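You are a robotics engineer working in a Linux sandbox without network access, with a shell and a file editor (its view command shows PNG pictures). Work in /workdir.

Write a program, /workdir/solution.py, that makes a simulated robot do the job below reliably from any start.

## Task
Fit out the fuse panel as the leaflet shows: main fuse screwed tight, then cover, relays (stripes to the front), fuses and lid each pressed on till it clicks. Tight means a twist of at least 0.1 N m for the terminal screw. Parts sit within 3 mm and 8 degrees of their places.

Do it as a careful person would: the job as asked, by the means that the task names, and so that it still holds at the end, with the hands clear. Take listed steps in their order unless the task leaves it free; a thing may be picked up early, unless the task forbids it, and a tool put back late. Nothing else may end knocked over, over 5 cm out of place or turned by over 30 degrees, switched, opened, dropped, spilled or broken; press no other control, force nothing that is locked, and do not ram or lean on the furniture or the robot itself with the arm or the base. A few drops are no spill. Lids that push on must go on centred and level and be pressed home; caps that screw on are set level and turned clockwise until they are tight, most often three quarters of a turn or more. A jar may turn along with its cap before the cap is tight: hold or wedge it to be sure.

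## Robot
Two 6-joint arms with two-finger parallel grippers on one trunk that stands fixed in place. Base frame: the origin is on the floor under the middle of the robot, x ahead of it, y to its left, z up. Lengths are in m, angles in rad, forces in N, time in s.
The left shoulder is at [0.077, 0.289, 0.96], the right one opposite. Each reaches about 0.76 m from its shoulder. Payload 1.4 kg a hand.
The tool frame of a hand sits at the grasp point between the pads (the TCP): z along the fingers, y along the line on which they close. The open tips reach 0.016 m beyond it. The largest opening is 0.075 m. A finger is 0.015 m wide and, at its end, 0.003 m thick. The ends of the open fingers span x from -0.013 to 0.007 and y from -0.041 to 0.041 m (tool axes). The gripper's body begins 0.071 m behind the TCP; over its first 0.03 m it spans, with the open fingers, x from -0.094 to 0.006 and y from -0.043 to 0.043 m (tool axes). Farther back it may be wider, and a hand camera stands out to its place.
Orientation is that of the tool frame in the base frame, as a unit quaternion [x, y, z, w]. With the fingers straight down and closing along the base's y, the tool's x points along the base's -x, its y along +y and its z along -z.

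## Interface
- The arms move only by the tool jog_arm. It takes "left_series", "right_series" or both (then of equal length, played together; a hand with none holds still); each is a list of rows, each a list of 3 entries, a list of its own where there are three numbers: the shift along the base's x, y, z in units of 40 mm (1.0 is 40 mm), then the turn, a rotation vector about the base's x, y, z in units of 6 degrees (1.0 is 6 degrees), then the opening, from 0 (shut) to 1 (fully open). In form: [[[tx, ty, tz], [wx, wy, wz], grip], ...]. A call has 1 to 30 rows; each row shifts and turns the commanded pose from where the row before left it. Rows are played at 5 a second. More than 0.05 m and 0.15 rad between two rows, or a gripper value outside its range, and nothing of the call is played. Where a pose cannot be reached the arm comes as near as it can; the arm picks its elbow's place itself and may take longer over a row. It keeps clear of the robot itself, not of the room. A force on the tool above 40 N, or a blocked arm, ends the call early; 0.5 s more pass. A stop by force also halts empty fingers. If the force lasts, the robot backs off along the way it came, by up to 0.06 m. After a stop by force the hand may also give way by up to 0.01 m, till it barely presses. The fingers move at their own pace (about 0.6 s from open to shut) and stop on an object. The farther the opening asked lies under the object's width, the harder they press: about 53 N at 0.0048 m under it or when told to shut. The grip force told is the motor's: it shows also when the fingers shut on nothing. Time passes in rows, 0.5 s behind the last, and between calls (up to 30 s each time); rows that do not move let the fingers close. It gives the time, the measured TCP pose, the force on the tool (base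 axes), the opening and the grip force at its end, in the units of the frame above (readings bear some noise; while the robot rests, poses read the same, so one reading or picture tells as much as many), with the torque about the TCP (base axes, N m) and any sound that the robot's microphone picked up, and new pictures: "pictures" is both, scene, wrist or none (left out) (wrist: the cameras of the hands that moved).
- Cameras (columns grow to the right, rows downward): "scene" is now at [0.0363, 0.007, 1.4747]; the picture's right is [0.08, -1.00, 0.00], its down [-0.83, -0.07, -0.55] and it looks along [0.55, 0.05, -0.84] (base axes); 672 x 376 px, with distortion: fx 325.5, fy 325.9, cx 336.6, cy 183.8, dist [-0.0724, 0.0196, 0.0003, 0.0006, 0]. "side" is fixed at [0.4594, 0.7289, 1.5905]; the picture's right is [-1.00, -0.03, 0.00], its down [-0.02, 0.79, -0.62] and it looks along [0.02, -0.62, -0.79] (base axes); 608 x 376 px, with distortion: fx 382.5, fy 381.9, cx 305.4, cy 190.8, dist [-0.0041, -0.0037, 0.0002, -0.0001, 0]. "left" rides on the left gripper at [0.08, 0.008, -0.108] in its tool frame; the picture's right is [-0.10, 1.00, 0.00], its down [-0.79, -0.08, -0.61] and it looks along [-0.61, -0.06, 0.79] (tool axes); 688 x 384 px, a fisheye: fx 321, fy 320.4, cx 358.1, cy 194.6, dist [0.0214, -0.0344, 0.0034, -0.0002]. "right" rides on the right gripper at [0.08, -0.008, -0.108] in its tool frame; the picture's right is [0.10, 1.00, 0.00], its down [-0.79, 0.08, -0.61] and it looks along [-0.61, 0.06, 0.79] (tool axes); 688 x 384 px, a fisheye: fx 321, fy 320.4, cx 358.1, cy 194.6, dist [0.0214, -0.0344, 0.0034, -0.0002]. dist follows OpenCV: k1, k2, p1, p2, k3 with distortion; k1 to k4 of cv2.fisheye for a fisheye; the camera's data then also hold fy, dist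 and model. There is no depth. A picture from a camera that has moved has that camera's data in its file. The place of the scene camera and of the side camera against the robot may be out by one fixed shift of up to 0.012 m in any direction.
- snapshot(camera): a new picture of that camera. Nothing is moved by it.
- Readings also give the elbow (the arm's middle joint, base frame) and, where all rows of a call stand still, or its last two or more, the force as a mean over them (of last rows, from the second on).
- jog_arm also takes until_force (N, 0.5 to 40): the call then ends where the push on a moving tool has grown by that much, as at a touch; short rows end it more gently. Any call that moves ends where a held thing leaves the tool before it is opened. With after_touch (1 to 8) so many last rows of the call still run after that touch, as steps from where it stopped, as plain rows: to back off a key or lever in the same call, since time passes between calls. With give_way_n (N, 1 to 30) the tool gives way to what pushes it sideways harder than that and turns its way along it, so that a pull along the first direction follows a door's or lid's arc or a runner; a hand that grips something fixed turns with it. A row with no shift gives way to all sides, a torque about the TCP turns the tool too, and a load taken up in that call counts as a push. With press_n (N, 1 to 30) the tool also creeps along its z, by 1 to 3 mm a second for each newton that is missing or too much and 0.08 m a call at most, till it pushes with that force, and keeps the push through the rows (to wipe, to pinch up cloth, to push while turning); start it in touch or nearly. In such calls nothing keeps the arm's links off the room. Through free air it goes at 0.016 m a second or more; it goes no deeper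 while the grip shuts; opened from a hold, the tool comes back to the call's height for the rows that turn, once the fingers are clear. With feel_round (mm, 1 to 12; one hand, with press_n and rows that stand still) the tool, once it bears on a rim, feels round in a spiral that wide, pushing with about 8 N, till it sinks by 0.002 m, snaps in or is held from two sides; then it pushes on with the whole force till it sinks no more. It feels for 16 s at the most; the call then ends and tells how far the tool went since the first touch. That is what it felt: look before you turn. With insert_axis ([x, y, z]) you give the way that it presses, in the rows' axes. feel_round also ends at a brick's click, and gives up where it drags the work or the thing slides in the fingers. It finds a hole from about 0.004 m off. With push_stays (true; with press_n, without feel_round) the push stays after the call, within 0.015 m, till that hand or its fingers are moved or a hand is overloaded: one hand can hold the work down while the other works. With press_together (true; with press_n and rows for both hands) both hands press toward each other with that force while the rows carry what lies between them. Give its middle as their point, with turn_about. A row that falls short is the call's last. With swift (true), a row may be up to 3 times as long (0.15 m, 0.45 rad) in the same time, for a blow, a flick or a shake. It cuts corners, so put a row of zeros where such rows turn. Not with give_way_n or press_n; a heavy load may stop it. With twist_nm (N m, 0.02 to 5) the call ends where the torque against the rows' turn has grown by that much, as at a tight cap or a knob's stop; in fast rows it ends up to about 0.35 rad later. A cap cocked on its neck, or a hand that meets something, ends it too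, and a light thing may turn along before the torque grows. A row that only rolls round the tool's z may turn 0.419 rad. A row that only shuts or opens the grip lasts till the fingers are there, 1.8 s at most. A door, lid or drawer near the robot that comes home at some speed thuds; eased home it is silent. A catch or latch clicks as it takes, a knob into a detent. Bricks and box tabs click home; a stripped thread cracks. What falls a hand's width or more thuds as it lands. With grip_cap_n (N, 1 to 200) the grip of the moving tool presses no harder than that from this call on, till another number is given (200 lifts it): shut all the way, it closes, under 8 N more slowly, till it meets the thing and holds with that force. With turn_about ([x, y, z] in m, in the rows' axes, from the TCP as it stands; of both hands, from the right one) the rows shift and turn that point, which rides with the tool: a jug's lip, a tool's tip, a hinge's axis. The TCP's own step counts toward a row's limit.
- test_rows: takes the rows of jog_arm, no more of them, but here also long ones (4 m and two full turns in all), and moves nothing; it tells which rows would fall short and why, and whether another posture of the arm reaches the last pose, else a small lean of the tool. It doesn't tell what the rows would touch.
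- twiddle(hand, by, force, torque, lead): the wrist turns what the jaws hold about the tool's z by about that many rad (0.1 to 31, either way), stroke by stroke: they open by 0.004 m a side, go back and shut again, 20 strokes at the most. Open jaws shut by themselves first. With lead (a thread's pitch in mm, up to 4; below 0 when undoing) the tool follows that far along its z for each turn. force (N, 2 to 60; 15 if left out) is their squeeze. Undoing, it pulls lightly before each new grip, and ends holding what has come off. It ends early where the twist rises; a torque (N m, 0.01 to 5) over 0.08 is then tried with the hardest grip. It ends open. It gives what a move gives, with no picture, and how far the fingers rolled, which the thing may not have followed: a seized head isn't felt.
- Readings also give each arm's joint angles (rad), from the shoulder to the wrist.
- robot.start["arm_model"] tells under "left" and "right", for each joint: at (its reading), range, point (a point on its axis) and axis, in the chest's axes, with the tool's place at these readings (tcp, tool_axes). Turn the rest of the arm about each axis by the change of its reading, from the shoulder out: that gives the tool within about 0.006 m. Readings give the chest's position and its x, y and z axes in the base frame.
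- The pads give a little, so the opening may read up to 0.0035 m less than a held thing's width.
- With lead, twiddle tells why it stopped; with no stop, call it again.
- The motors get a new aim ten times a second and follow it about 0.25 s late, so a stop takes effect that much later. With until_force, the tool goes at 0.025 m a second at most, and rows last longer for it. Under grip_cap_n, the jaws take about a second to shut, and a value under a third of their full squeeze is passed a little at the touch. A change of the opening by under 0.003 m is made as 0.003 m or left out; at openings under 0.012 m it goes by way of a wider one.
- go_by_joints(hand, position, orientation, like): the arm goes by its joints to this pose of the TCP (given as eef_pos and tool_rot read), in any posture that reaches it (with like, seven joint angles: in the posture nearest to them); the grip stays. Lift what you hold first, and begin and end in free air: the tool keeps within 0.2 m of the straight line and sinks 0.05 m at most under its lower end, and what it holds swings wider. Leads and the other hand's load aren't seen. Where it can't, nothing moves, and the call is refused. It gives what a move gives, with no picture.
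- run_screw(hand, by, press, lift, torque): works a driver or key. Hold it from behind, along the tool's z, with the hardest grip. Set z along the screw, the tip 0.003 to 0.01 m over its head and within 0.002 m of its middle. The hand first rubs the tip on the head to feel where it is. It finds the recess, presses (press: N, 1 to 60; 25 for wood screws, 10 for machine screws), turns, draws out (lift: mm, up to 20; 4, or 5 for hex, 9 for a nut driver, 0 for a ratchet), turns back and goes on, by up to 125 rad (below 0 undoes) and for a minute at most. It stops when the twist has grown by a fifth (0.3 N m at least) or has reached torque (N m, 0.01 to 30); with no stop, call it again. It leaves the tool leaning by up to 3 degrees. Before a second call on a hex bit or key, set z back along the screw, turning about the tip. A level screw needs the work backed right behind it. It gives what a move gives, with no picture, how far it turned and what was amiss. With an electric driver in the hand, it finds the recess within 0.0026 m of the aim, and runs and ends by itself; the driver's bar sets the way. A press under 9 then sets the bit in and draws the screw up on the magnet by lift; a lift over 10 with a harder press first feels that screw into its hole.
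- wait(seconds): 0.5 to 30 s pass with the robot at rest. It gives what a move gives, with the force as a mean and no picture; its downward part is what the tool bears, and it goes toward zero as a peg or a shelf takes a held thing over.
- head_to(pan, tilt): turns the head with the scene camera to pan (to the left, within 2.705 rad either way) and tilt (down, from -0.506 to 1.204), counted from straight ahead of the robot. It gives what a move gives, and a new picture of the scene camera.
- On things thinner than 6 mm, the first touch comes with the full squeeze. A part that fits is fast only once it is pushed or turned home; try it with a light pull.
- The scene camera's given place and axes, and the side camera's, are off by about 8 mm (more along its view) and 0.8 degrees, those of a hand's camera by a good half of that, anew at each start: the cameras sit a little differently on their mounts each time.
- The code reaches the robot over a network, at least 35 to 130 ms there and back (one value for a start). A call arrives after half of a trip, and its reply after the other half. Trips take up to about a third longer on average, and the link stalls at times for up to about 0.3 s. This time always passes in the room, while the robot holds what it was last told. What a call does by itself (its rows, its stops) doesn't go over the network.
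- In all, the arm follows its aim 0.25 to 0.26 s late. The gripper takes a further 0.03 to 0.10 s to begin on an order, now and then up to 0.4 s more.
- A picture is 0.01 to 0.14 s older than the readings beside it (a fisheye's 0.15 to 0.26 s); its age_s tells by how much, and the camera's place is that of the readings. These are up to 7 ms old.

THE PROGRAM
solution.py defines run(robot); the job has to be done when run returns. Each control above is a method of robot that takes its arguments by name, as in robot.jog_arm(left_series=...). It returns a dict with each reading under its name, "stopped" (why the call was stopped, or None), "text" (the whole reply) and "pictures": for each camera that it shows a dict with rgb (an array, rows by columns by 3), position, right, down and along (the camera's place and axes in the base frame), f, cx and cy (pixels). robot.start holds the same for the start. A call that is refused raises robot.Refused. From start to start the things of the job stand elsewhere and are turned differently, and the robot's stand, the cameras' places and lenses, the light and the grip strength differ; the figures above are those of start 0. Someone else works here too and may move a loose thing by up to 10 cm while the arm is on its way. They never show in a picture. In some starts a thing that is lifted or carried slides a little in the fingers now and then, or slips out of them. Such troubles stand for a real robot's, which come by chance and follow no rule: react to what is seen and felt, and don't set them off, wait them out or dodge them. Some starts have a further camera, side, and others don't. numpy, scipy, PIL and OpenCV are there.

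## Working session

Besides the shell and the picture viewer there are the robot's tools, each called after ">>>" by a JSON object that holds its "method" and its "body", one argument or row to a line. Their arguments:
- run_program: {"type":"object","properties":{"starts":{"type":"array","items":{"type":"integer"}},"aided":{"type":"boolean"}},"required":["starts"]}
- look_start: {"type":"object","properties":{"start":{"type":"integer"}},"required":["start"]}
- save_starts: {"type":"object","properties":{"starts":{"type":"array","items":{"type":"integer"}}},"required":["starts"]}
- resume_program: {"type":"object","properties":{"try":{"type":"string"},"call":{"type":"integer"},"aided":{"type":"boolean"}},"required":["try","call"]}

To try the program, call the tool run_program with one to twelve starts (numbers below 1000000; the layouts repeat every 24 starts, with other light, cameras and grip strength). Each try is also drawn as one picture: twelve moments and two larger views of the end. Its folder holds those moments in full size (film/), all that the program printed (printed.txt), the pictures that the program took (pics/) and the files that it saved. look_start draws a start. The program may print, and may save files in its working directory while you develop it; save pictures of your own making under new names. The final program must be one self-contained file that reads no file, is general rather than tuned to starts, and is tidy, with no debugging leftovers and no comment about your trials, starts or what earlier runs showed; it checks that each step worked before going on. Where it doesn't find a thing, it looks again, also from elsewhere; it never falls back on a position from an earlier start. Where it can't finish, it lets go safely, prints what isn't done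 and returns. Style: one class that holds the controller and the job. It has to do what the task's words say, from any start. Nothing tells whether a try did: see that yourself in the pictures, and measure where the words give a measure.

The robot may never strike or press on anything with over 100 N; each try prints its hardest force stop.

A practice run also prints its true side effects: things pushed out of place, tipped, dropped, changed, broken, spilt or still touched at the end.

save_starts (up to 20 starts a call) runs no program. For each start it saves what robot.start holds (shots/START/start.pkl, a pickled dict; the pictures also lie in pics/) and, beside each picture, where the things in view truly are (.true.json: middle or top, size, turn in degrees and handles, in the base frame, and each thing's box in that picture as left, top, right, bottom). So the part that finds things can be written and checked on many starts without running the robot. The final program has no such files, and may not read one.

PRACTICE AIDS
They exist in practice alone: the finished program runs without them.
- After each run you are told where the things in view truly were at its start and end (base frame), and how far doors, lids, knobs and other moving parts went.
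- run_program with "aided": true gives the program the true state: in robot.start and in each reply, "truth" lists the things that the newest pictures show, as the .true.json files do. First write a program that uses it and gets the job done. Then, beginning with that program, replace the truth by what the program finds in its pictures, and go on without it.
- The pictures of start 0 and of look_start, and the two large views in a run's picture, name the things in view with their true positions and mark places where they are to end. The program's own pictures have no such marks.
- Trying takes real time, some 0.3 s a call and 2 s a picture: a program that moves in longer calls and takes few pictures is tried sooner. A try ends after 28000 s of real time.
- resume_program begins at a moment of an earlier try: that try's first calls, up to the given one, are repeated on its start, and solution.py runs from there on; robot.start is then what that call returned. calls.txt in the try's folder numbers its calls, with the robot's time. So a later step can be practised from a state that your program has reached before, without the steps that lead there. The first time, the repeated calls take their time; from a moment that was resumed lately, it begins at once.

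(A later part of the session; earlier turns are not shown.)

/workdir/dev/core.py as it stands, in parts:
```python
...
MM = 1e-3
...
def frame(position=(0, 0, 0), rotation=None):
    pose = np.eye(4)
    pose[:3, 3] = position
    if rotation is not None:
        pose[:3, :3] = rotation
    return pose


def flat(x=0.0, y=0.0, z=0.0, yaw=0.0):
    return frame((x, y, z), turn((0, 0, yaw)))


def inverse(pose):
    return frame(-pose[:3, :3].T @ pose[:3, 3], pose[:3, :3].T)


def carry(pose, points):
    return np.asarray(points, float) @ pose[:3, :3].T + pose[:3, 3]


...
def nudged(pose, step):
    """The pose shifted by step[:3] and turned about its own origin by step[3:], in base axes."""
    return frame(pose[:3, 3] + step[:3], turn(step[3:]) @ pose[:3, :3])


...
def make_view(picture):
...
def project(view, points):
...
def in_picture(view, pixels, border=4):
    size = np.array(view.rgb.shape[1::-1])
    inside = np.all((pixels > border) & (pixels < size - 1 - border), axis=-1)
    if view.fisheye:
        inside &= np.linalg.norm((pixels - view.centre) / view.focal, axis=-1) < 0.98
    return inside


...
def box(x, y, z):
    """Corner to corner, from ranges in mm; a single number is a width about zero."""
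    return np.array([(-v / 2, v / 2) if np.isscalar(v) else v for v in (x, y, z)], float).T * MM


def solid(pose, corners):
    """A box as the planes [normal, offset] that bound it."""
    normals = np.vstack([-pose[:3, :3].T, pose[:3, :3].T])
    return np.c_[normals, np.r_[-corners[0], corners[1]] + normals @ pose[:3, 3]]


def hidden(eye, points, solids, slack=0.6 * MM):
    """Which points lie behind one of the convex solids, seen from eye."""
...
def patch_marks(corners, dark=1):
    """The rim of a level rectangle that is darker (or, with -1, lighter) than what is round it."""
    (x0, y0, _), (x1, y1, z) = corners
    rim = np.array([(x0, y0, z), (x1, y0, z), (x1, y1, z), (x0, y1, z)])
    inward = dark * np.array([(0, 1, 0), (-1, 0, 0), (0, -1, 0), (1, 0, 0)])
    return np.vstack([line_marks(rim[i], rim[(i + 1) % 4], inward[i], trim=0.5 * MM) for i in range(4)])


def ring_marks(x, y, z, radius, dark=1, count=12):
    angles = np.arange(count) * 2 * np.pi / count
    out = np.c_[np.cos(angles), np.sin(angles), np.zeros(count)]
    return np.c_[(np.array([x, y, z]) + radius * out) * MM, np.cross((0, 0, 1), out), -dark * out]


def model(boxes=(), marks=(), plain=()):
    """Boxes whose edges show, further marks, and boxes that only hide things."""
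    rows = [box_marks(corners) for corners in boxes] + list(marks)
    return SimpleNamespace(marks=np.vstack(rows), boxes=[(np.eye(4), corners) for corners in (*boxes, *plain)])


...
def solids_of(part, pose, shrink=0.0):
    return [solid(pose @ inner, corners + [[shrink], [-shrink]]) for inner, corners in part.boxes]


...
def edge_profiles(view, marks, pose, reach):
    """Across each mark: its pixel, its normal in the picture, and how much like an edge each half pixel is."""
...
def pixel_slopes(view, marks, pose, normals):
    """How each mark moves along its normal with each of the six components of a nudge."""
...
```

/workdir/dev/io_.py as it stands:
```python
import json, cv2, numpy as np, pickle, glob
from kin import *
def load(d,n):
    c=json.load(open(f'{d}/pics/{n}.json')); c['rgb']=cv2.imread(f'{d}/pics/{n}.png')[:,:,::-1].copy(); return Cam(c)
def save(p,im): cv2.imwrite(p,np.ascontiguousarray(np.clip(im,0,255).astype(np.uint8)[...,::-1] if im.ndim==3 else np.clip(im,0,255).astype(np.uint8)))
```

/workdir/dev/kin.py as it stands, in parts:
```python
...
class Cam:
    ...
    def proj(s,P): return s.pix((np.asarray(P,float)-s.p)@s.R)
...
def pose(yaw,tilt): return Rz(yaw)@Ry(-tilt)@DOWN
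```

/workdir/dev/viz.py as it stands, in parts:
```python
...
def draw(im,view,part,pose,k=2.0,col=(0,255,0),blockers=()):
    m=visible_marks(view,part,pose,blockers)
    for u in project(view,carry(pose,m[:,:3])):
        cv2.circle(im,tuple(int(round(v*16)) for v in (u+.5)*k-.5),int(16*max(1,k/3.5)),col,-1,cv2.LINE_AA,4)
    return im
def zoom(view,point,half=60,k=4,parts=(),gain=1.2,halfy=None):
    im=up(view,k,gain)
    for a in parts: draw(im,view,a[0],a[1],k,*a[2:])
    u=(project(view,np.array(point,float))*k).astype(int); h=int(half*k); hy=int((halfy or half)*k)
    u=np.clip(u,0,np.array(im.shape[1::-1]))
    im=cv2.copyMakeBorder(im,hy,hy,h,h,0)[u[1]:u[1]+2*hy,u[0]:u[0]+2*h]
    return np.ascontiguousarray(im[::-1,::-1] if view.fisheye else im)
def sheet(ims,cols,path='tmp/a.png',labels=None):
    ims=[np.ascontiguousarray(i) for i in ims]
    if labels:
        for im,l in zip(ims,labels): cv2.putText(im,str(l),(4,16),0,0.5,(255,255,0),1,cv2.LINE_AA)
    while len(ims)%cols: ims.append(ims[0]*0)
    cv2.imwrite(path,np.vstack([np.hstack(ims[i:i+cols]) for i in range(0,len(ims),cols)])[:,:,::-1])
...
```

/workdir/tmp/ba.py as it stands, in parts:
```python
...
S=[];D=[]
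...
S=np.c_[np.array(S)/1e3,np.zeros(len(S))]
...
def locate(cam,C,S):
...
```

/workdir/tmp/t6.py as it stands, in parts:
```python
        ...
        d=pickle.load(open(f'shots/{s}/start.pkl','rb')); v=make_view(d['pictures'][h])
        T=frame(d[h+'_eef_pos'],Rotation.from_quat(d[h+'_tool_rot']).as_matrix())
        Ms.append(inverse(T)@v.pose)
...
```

View /workdir/tmp/m1.png

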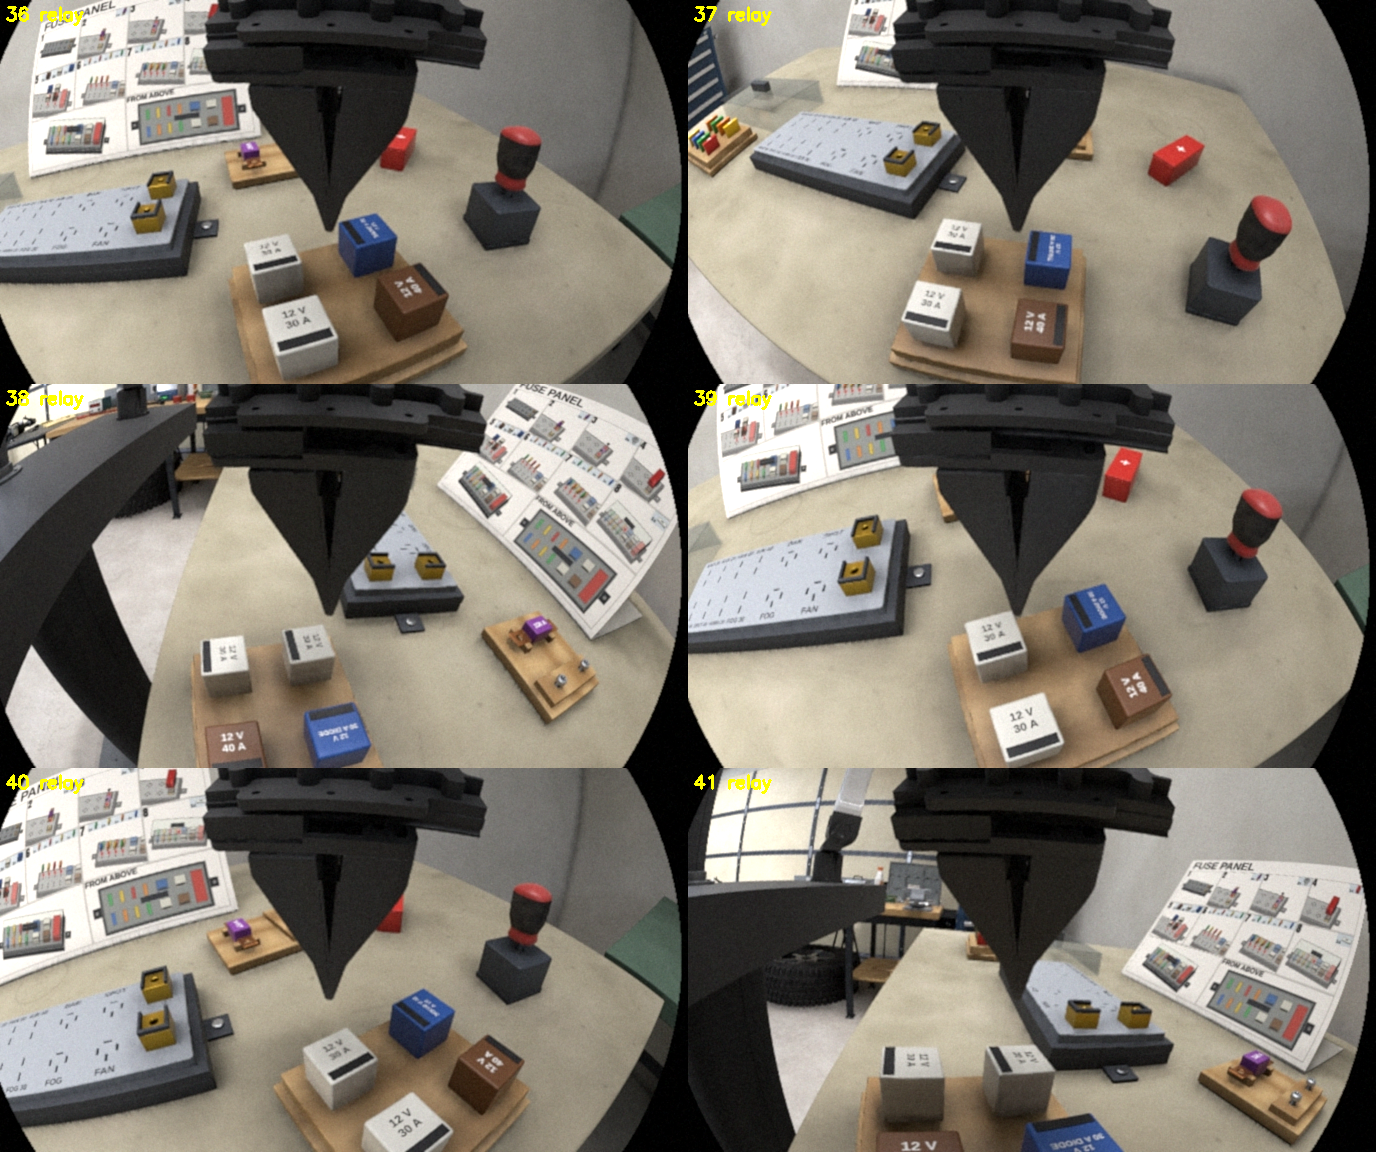

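View /workdir/tmp/m2.png

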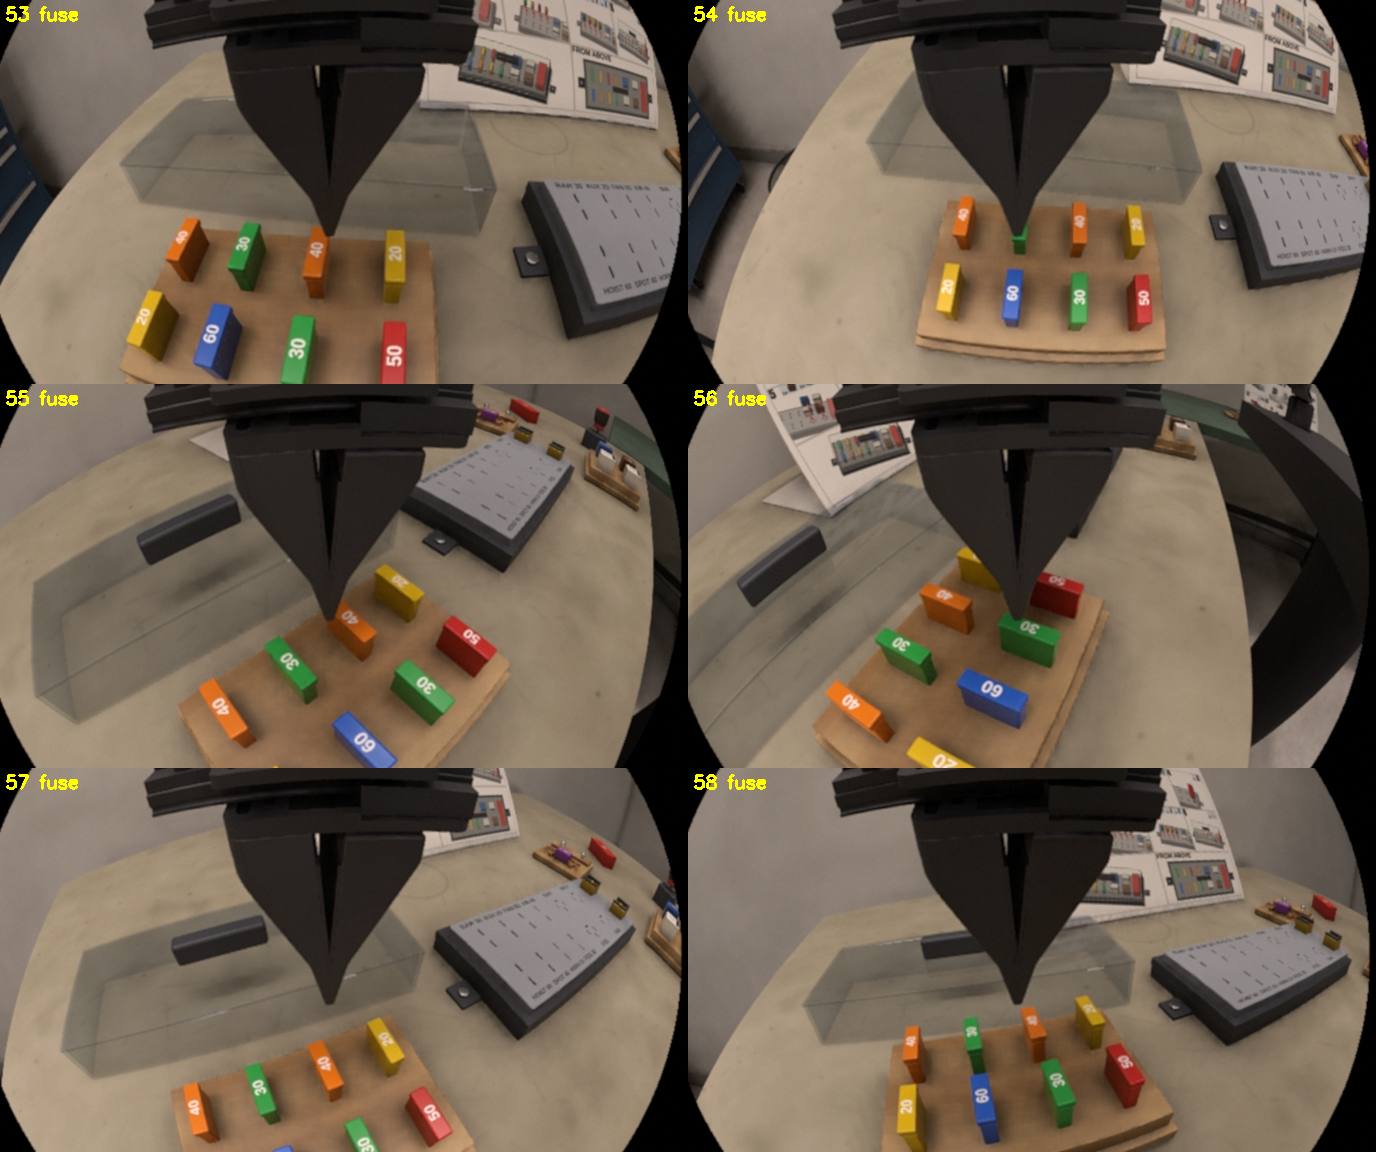

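View /workdir/tmp/m3.png

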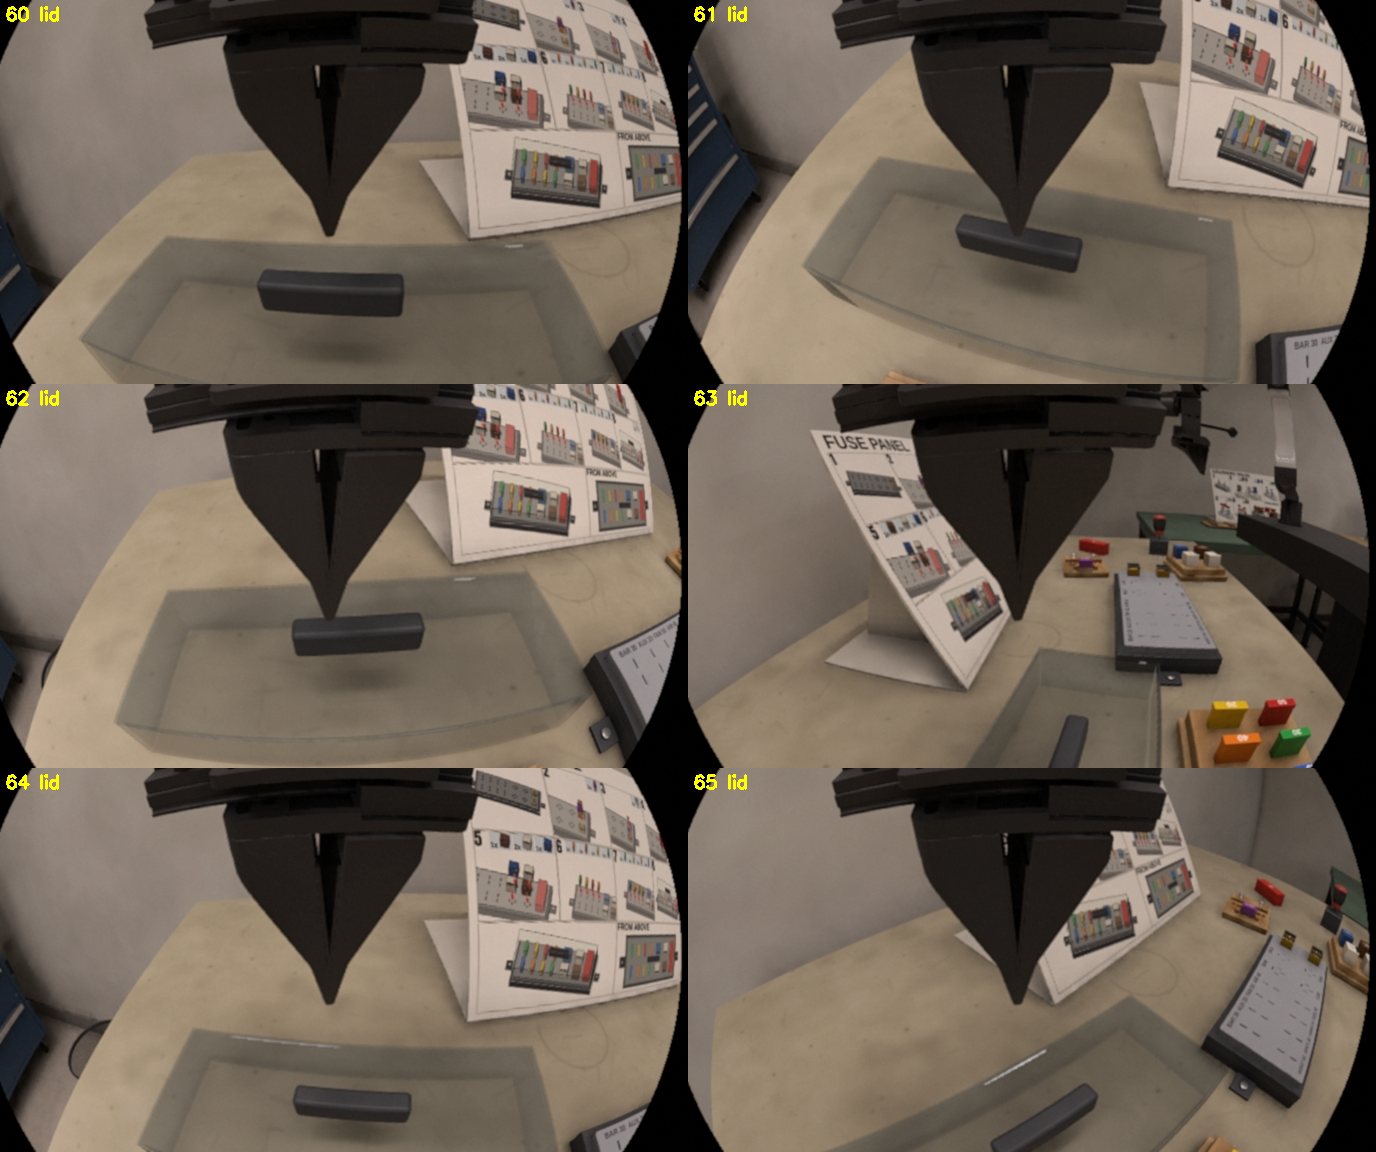

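```bash
cd /workdir; cat tmp/ba.py; cat tmp/ba5.py; python - <<'E'
import pickle
o=pickle.load(open('tmp/obs3.pkl','rb')); print(type(o), len(o)); 
x=o[0] if isinstance(o,list) else list(o.items())[0]
print(str(x)[:1200])
E
```

```text
import sys; sys.path.insert(0,'/workdir/dev')
from io_ import *
from scipy.optimize import least_squares
from scipy import ndimage as ndi
import copy
S=[];D=[]
for y in (112,81,50,19):
    for x in (24,-24):
        for dx in (8.15,-8.15): S.append((x+dx,y)); D.append(0)
for y in (-24,-70):
    for x in (24,-24):
        S+= [(x+8,y),(x,y+8.4),(x,y-8.4),(x-8,y)]; D+=[1,0,0,0]
S=np.c_[np.array(S)/1e3,np.zeros(len(S))]
def blobs(cam,c,z,res=0.0006,size=(0.22,0.4)):
    o=cam.ortho(c,z,size,res).astype(np.float32); g=o.mean(2)
    bg=cv2.morphologyEx(cv2.GaussianBlur(g,(0,0),1),cv2.MORPH_CLOSE,np.ones((9,9)))
    dk=np.clip(1-cv2.GaussianBlur(g,(0,0),0.8)/(bg+1),0,1)*(bg>45)
    lab,n=ndi.label(dk>0.13); out=[]
    for i,sl in enumerate(ndi.find_objects(lab)):
        hh,ww=sl[0].stop-sl[0].start,sl[1].stop-sl[1].start
        if not(8<=max(hh,ww)<=22 and min(hh,ww)<=10): continue
        m=dk[sl]*(lab[sl]==i+1); cy,cx=ndi.center_of_mass(m)
        out.append((c[0]+(g.shape[0]/2-.5-cy-sl[0].start)*res,c[1]+(g.shape[1]/2-.5-cx-sl[1].start)*res,z))
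    return np.array(out)
def setpose(cam,x):
    c=copy.copy(cam); c.R=expm(x[:3])@cam.R; c.p=cam.p+x[3:]; return c
def locate(cam,C,S):
    Z=0.764; P=S+[C[0],C[1],Z]
    B=blobs(cam,C,Z); uv=cam.proj(B); best=(0,None)
    for sc in(0.93,1,1.07):
      for yaw in np.arange(-6,7,2):
        Q=(S*sc)@Rz(yaw).T+[C[0],C[1],Z]; d=(B[None]-Q[:,None])[...,:2].reshape(-1,2); d=d[np.abs(d).max(1)<0.035]
        if len(d)<3: continue
        n=(np.linalg.norm(d[:,None]-d[None],axis=2)<0.003).sum(1); i=n.argmax()
        if n[i]>best[0]: best=(n[i],Q+[*d[i],0])
    Q=best[1]; x=np.zeros(6)
    for th in(0.004,0.004,0.003,0.002):
        dd=np.linalg.norm(Q[:,None]-B[None],axis=2); j=dd.argmin(1); m=dd.min(1)<th
        x=least_squares(lambda x:np.r_[(setpose(cam,x).proj(P[m])-uv[j[m]]).ravel(),x[:3]/0.1,x[3:]/0.02],x,loss='soft_l1').x
        c2=setpose(cam,x); Q=P; B=blobs(c2,C,Z); uv=c2.proj(B)
    dd=np.linalg.norm(Q[:,None]-B[None],axis=2); j=dd.argmin(1); m=dd.min(1)<0.002
    return c2,np.where(m)[0],uv[j[m]]
if __name__=='__main__':
  obs=[]
  for s,C in((16,(0.446,0.0)),(1,(0.607,0.0)),(10,(0.53,0.05))):
    L=pickle.load(open(f'runs/006_start{s}/log.pkl','rb'))
    for r in L:
        if r['tag']!='cal': continue
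        cam=Cam(r['pictures'][r['hand']])
        try: c2,idx,uv=locate(cam,C,S)
        except Exception as e: print('fail',e); continue
        e=np.linalg.norm(c2.proj(S[idx]+[*C,0.764])-uv,axis=1)
        print(s,r['hand'],len(idx),np.round(np.median(e),2),np.round((c2.p-cam.p)*1e3,1),np.round(np.degrees(Rot.from_matrix(c2.R@cam.R.T).as_rotvec()),1))
        obs.append((s,C,r,c2,idx,uv))
  pickle.dump(obs,open('tmp/obs.pkl','wb'))
import sys; sys.path.insert(0,'/workdir/dev'); sys.path.insert(0,'/workdir/tmp')
from ba2 import *
np.set_printoptions(linewidth=200,suppress=True)
O3=pickle.load(open('tmp/obs3.pkl','rb'))
for s in(16,1,10):
    O=[o for o in O3 if o[0]==s]; C=O[0][3]
    G=[grav(o[1]['hand'],o[1][o[1]['hand']+'_joint angles']) for o in O]
    cams=[Cam(o[1]['pictures'][o[1]['hand']]) for o in O]
    def err(x):
        E=[]
        for o,g,cam in zip(O,G,cams):
            h=o[1]['hand']; cm=model(h,o[1][h+'_joint angles'],cam,x[:18] if h=='right' else x[18:36],g)
            Rp=Rz(np.degrees(x[39]))
            E.append(np.r_[Rp@o[2].p+[C[0]+x[36],C[1]+x[37],0.764+x[38]]-cm.p,logm(Rp@o[2].R@cm.R.T)])
        return np.array(E)
    SG=SIG.copy(); SG[12:]*=3
    x=least_squares(lambda x:np.r_[(err(x)/np.r_[[0.001]*3,[0.004]*3]).ravel(),x[:18]/SG,x[18:36]/SG,x[36:]/[0.03,0.03,0.01,0.05]],np.zeros(40),x_scale=np.r_[SIG,SIG,.01,.01,.01,.01],loss='soft_l1').x
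    E=err(x)*np.r_[[1e3]*3,[57.3]*3]
    print(s,len(O),'rms',np.round(np.sqrt((E**2).mean(0)),2))
    for k in(0,18): print(' off',np.round(np.degrees(x[k:k+6]),2),'cam',np.round(x[k+6:k+9]*1e3,1),np.round(np.degrees(x[k+9:k+12]),2),'flex',np.round(x[k+12:k+18],4))
    print(' panel',np.round(x[36:39]+[*C,0.764],4),np.degrees(x[39]))
    if s==0:
      for o,e,g in zip(O,E,G):
        h=o[1]['hand']; q=o[1][h+'_joint angles']; pts,ax,R=chain(h,q); pc=Cam(o[1]['pictures'][h]).p
        J=np.vstack([np.cross(ax,pc-pts).T,ax.T]); dq=np.linalg.solve(J,e/np.r_[[1e3]*3,[57.3]*3])
        print(h[0],np.round(e,1),np.round(np.degrees(dq),1),np.round(np.array(q)[IDX],2),np.round(g[1:5],2))Traceback (most recent call last):
  File "<stdin>", line 2, in <module>
ModuleNotFoundError: No module named 'kin'
```

```bash
cd /workdir; cat > dev/measure.py <<'E'
import sys; sys.path.insert(0,'/workdir/dev')
from viz import *
np.set_printoptions(linewidth=200,suppress=True,precision=2)
def load(run,tag):
    L=pickle.load(open(f'/workdir/runs/{run}/log.pkl','rb'))
    out=[]
    for r in L:
        if r['tag'] in tag.split(',') and r.get('pictures'):
            v=make_view(r['pictures'][r['hand']]); v.hand=r['hand']; v.r=r
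            v.read=frame(r[v.hand+'_eef_pos'],Rotation.from_quat(r[v.hand+'_tool_rot']).as_matrix())
            v.pose0=v.pose.copy()
            out.append(v)
    return out
def finger_block(v):
    # rough occluder for shut fingers and body in tool frame
    T=v.pose@inverse(inverse(v.read)@v.pose0)
    return [solid(T,box((-60,8),(-6,6),(-10,18))),solid(T,box((-60,8),(-16,16),(-30,-10))),solid(T,box((-90,10),(-30,30),(-80,-30))),solid(T,box((-90,15),(-60,60),(-120,-62)))]
def bundle(views,poses,f,p,free,reaches=(4,3,2,2,1.5,1.5),doubt=(10e-3,0.05),verbose=True):
    """views fixed, poses[i] object pose for view i; f(p)->model"""
    p=dict(p); poses=[x.copy() for x in poses]; n=len(free)
    for reach in reaches:
        M=f(p); D=[]
        for k in free:
            q=dict(p); q[k]+=1e-4; m2=f(q).marks
            D.append((m2[:,:3]-M.marks[:,:3])/1e-4 if len(m2)==len(M.marks) else M.marks[:,:3]*0)
        D=np.array(D).reshape(n,len(M.marks),3)
        rows=[]
        for i,(v,P) in enumerate(zip(views,poses)):
            pts=carry(P,M.marks[:,:3]); sh=in_picture(v,project(v,pts))
            sh[sh]=~hidden(v.pose[:3,3],pts[sh],solids_of(M,P,0.1*MM)+finger_block(v))
            marks=M.marks[sh]
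            if len(marks)<5: continue
            _,normals,offsets,strength=edge_profiles(v,marks,P,int(np.ceil(reach)))
            peaks=(strength[:,1:-1]>=strength[:,:-2])&(strength[:,1:-1]>strength[:,2:])
            liking=peaks*np.sqrt(strength[:,1:-1])*np.exp(-0.5*(offsets[1:-1]/(0.8*reach))**2)
            best,r=liking.argmax(1)+1,np.arange(len(marks))
            b,t,a=(strength[r,best+k] for k in(-1,0,1))
            found=offsets[best]+0.25*(b-a)/np.minimum(b-2*t+a,-1e-9)
            trust=peaks.any(1)*np.clip((t-0.03)/0.12,0,1)
            sl=pixel_slopes(v,marks,P,normals)
            J=np.zeros((len(marks),n+6*len(views))); J[:,n+6*i:n+6*i+6]=sl
            J[:,:n]=np.einsum('kmj,mj->mk',D[:,sh]@P[:3,:3].T,sl[:,:3])
            rows.append((J,found,trust))
        J=np.vstack([r[0] for r in rows]); found=np.concatenate([r[1] for r in rows]); trust=np.concatenate([r[2] for r in rows])
        reg=np.r_[[1/2.0**2]*n,np.tile(np.r_[[1/doubt[0]**2]*3,[1/doubt[1]**2]*3],len(views))]
        step=np.zeros(J.shape[1])
        for w in(reach,reach/2,reach/3,reach/3):
            W=trust/(1+((found-J@step)/w)**2)**2
            H=J.T@(J*W[:,None])+np.diag(reg); step=np.linalg.solve(H,J.T@(W*found))
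        for k,d in zip(free,step): p[k]+=d
        poses=[nudged(P,step[n+6*i:n+6*i+6]) for i,P in enumerate(poses)]
    e=found-J@step; good=(trust>0.15)&(np.abs(e)<0.8)
    sd=np.sqrt(np.diag(np.linalg.inv(H)))[:n]*0.4
    if verbose:
        print('match',round(good.mean(),2),'rms',round(np.sqrt((e[good]**2).mean()),2))
        print(', '.join(f'{k}={p[k]:.2f}({s:.2f})' for k,s in zip(free,sd)))
    return p,poses
E
cat > tmp/m_panel.py <<'E'
import sys; sys.path.insert(0,'/workdir/dev'); sys.path.insert(0,'/workdir/tmp')
from measure import *
import ba
from kin import Cam
res={}
for run,C in(('007_start16',(0.46,0.02)),('006_start16',(0.46,0.02)),('006_start1',(0.607,0.0)),('006_start10',(0.53,0.05))):
    V=load(run,'cal'); out=[]
    for i,v in enumerate(V):
        cam=Cam(v.r['pictures'][v.hand])
        try: c2,idx,uv=ba.locate(cam,C,ba.S)
        except Exception as e: continue
        if len(idx)<10: continue
        e=np.median(np.linalg.norm(c2.proj(ba.S[idx]+[*C,0.764])-uv,axis=1))
        if e>0.4: continue
        out.append((i,inverse(frame(c2.p,c2.R))@flat(*C,0.764)))
    res[run]=out; print(run,len(out),len(V))
pickle.dump(res,open('tmp/panelposes.pkl','wb'))
E
python tmp/m_panel.py
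cat > tmp/t7.py <<'E'
import sys; sys.path.insert(0,'/workdir/dev')
from measure import *
res=pickle.load(open('tmp/panelposes.pkl','rb'))
ims=[];lab=[]
for run in res:
    V=load(run,'cal')
    for i,CP in res[run]:
        v=V[i]; P=v.pose@CP; pt=carry(P,[0,-0.112,0.005])
        d=np.linalg.norm(pt-v.pose[:3,3])
        if v.hand=='right' and d<0.21 and in_picture(v,project(v,pt),30): ims.append((d,zoom(v,pt,55,4,gain=1.4),f'{run} {i}'))
ims.sort(key=lambda a:a[0])
sheet([a[1] for a in ims[:9]],3,labels=[a[2] for a in ims[:9]])
E
python tmp/t7.py
```

```text
007_start16 13 14
006_start16 38 44
006_start1 14 44
006_start10 39 44
```

View /workdir/tmp/a.png

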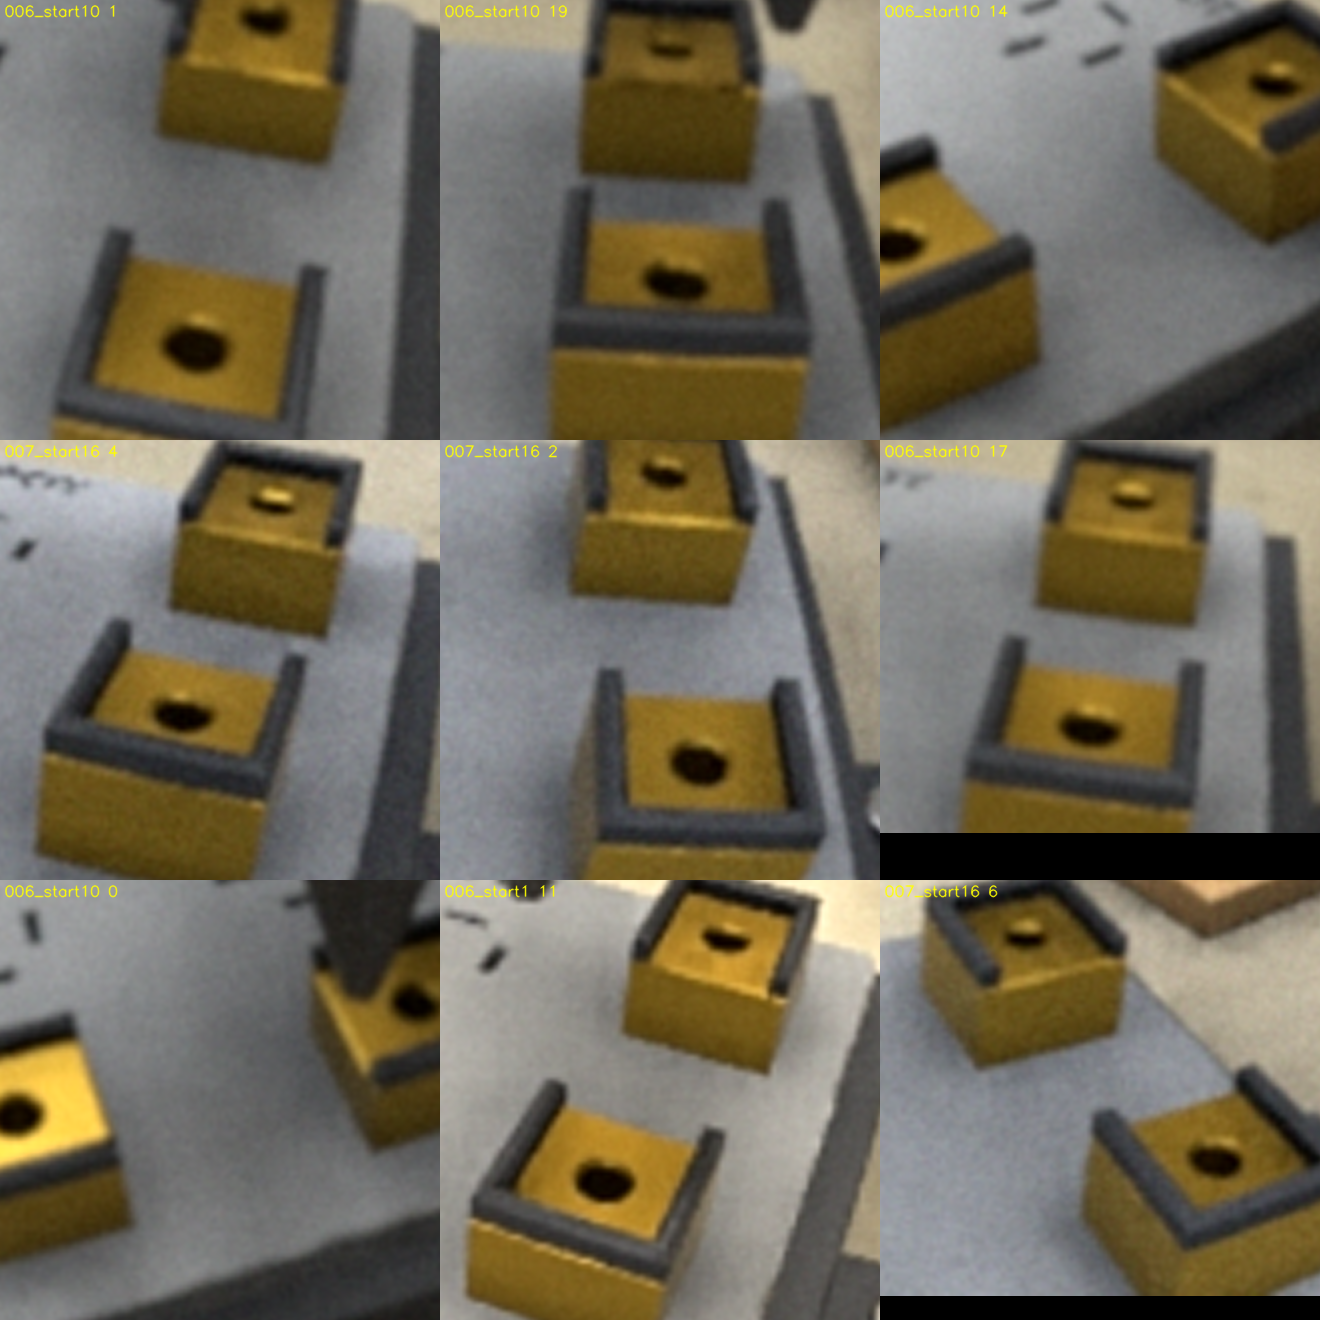

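```bash
cd /workdir; cat > tmp/m_panel2.py <<'E'
import sys; sys.path.insert(0,'/workdir/dev')
from measure import *
res=pickle.load(open('tmp/panelposes.pkl','rb'))
V=[];P=[]
for run in res:
    W=load(run,'cal')
    for i,CP in res[run]: V.append(W[i]); P.append(W[i].pose@CP)
def f(p):
    p=SimpleNamespace(**p); marks=[]
    for y in (112,81,50,19):
        for x in (24,-24):
            for dx in (p.sd,-p.sd): marks.append(patch_marks(box((x+dx-p.sl/2,x+dx+p.sl/2),(y-p.sw/2,y+p.sw/2),(0,0))))
    for y in (-24,-70):
        for x in (24,-24):
            for (dx,dy,a,b) in ((p.r1,0,p.rw,p.rl),(-p.r2,0,p.rl,p.rw),(p.r4,p.r3,p.rl,p.rw),(p.r4,-p.r3,p.rl,p.rw)):
                marks.append(patch_marks(box((x+dx-a/2,x+dx+a/2),(y+dy-b/2,y+dy+b/2),(0,0))))
    boxes=[box(2*p.px,(p.py0,p.py1),(-p.hb,0)),box(2*p.bx,(p.by0,p.by1),(-p.ht,-p.hb))]
    for s in(1,-1):
        so=lambda a,b:tuple(sorted((s*a,s*b)))
        boxes+=[box(so(p.a0,p.a1),(p.b0,p.b1),(0,p.h)),box(so(p.a1-p.wr,p.a1),(p.b0,p.b1),(p.h,p.h+p.hr)),
                box(so(p.a0,p.a1-p.wr),(p.b0,p.b0+p.wr),(p.h,p.h+p.hr)),box(so(p.a0,p.a1-p.wr),(p.b1-p.wr,p.b1),(p.h,p.h+p.hr))]
        marks.append(ring_marks(s*p.hx,p.hy,p.h,p.hrad))
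    return model(boxes,marks)
p=dict(sd=8.15,sl=8.5,sw=2,r1=8,r2=8,r3=8.4,r4=0,rl=7,rw=2,px=52,py0=-133.5,py1=133.5,hb=8,bx=56,by0=-138,by1=138,ht=28,a0=15,a1=35,b0=-122,b1=-102,h=14,hr=2.5,wr=2,hx=25,hy=-112,hrad=3)
if __name__=='__main__':
  for it in range(2):
    p,P=bundle(V,P,f,p,list(p),reaches=(6,5,4,3,2,2,1.5) if it==0 else (2,1.5,1.5),doubt=(1e-3,0.005))
  pickle.dump((p,P),open('tmp/panelfit.pkl','wb'))
  M=f(p)
  sheet([draw(up(V[i],2),V[i],M,P[i])[::-1,::-1] for i in (4,9)],1)
E
time python tmp/m_panel2.py
```

```text
match 0.77 rms 0.34
sd=8.20(0.01), sl=8.25(0.02), sw=1.77(0.01), r1=7.90(0.01), r2=7.95(0.80), r3=8.40(0.01), r4=0.01(0.80), rl=7.00(0.80), rw=1.90(0.01), px=52.02(0.01), py0=-133.92(0.02), py1=134.08(0.02), hb=8.37(0.02), bx=58.73(0.01), by0=-140.60(0.02), by1=137.86(0.04), ht=28.09(0.04), a0=15.86(0.01), a1=36.87(0.01), b0=-123.92(0.01), b1=-102.02(0.01), h=14.27(0.01), hr=0.04(0.01), wr=2.52(0.01), hx=25.29(0.02), hy=-112.56(0.02), hrad=2.64(0.01)
match 0.77 rms 0.34
sd=8.20(0.01), sl=8.24(0.02), sw=1.77(0.01), r1=7.90(0.01), r2=7.95(0.80), r3=8.40(0.01), r4=0.01(0.80), rl=7.00(0.80), rw=1.90(0.01), px=52.02(0.01), py0=-133.91(0.02), py1=134.08(0.02), hb=8.37(0.02), bx=58.73(0.01), by0=-140.60(0.02), by1=137.87(0.04), ht=28.09(0.04), a0=15.85(0.01), a1=36.87(0.01), b0=-123.91(0.01), b1=-102.02(0.01), h=14.26(0.01), hr=0.04(0.01), wr=2.51(0.01), hx=25.34(0.02), hy=-112.67(0.02), hrad=2.76(0.01)
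real	0m49.385s
user	1m18.967s
sys	0m5.079s
```

View /workdir/tmp/a.png

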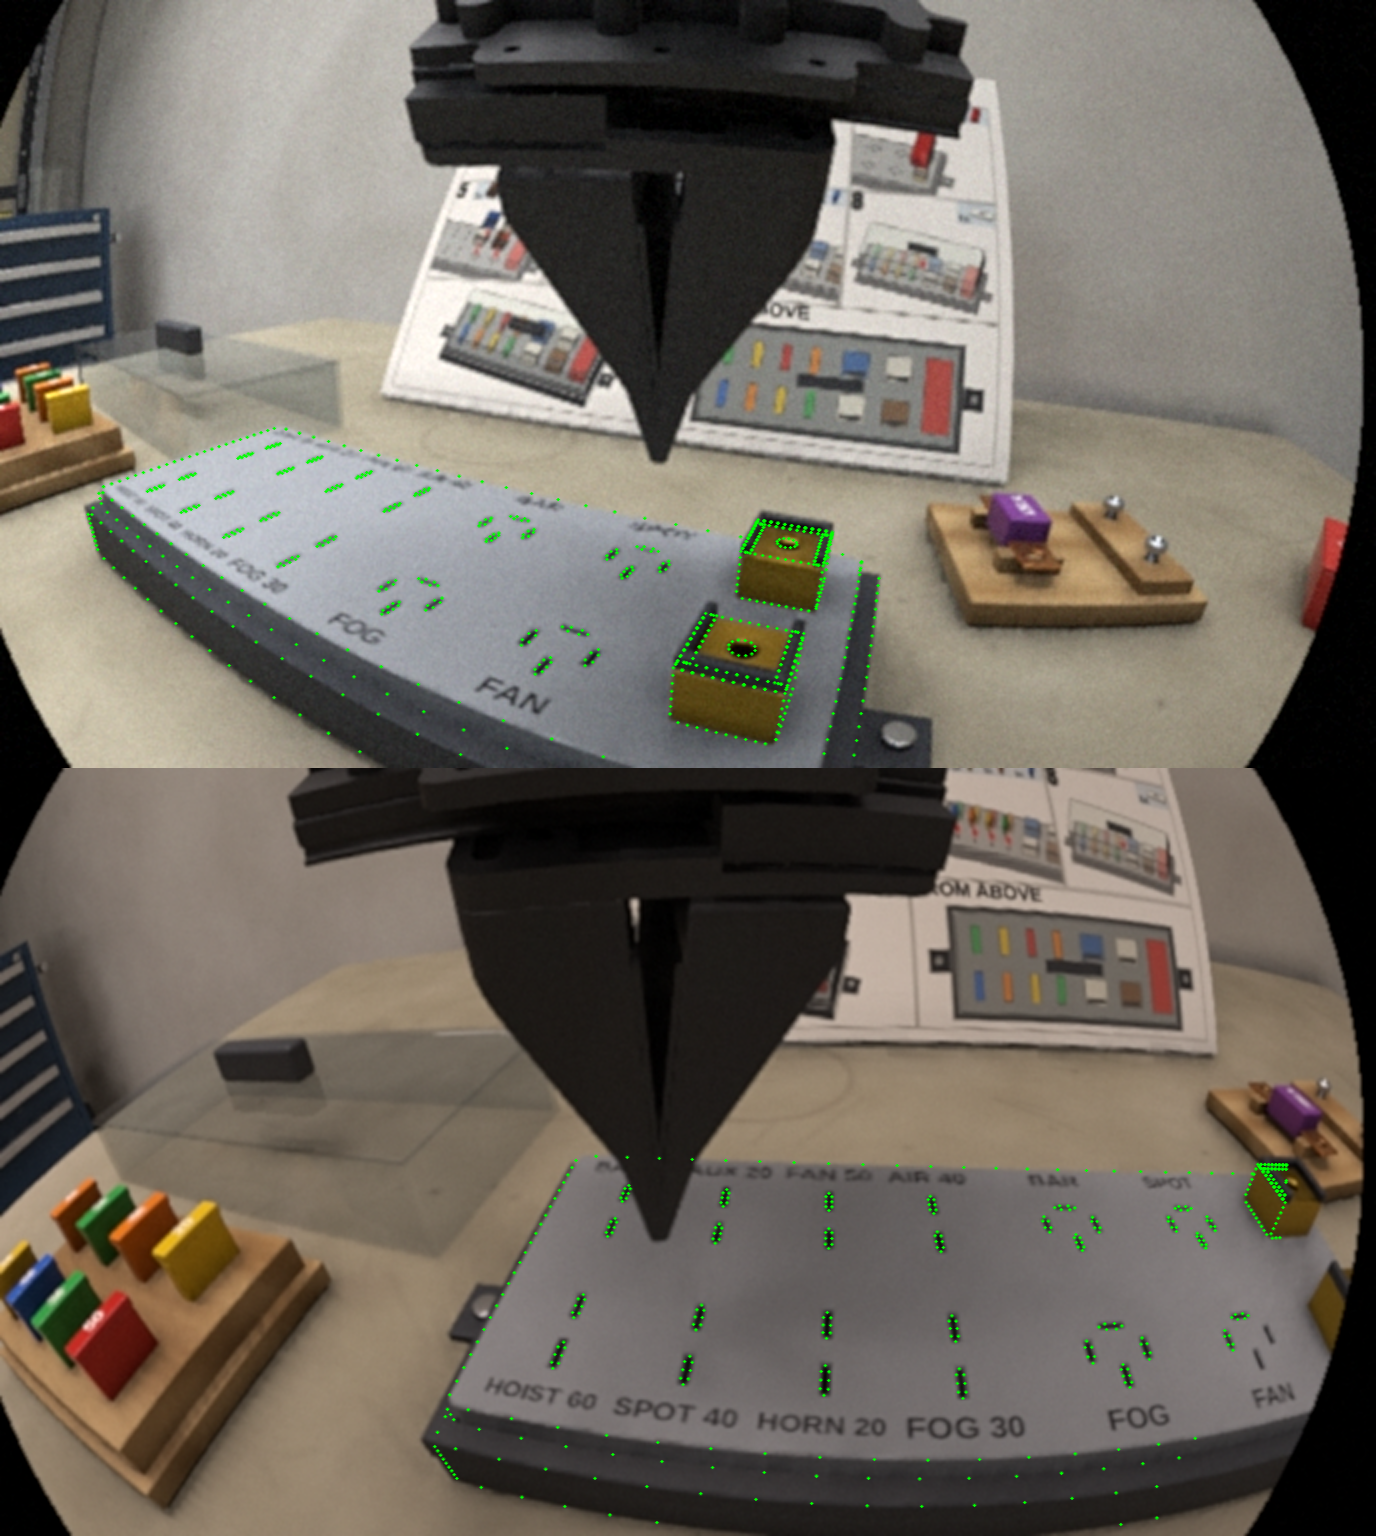

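```bash
cd /workdir; cat > tmp/m_panel3.py <<'E'
import sys; sys.path.insert(0,'/workdir/dev'); sys.path.insert(0,'/workdir/tmp')
from m_panel2 import *
p,P=pickle.load(open('tmp/panelfit.pkl','rb'))
sel=[i for i,v in enumerate(V) if v.hand=='right' and np.linalg.norm(carry(P[i],[0,-0.112,0.005])-v.pose[:3,3])<0.22]
V=[V[i] for i in sel]; P=[P[i] for i in sel]
p.update(hr=3,h=14,by1=141,by0=-141,bx=59,hb=8,ht=28,rl=7.2,r2=7.9,hy=-113,hx=25)
p,P=bundle(V,P,f,p,['hr','h','wr','a0','a1','b0','b1','bx','by0','hb','ht','rl','r2','r1','r3','r4','rw','hx','hy','hrad'],reaches=(2,1.5,1.5,1),doubt=(1e-4,0.001))
M=f(p)
ims=[]
for v,Q in list(zip(V,P)):
    pt=carry(Q,[0,-0.112,0.005])
    if in_picture(v,project(v,pt),45): ims.append(zoom(v,pt,45,5,[(M,Q)],gain=1.4))
sheet(ims[:6],3)
E
python tmp/m_panel3.py
```

```text
match 0.78 rms 0.34
hr=2.69(0.02), h=14.33(0.01), wr=2.45(0.01), a0=15.90(0.01), a1=36.76(0.01), b0=-123.81(0.01), b1=-102.05(0.01), bx=58.68(0.02), by0=-140.58(0.02), hb=8.37(0.03), ht=28.15(0.06), rl=6.55(0.03), r2=8.02(0.03), r1=7.92(0.02), r3=8.40(0.01), r4=-0.04(0.02), rw=1.80(0.02), hx=25.45(0.03), hy=-112.93(0.02), hrad=2.95(0.02)
```

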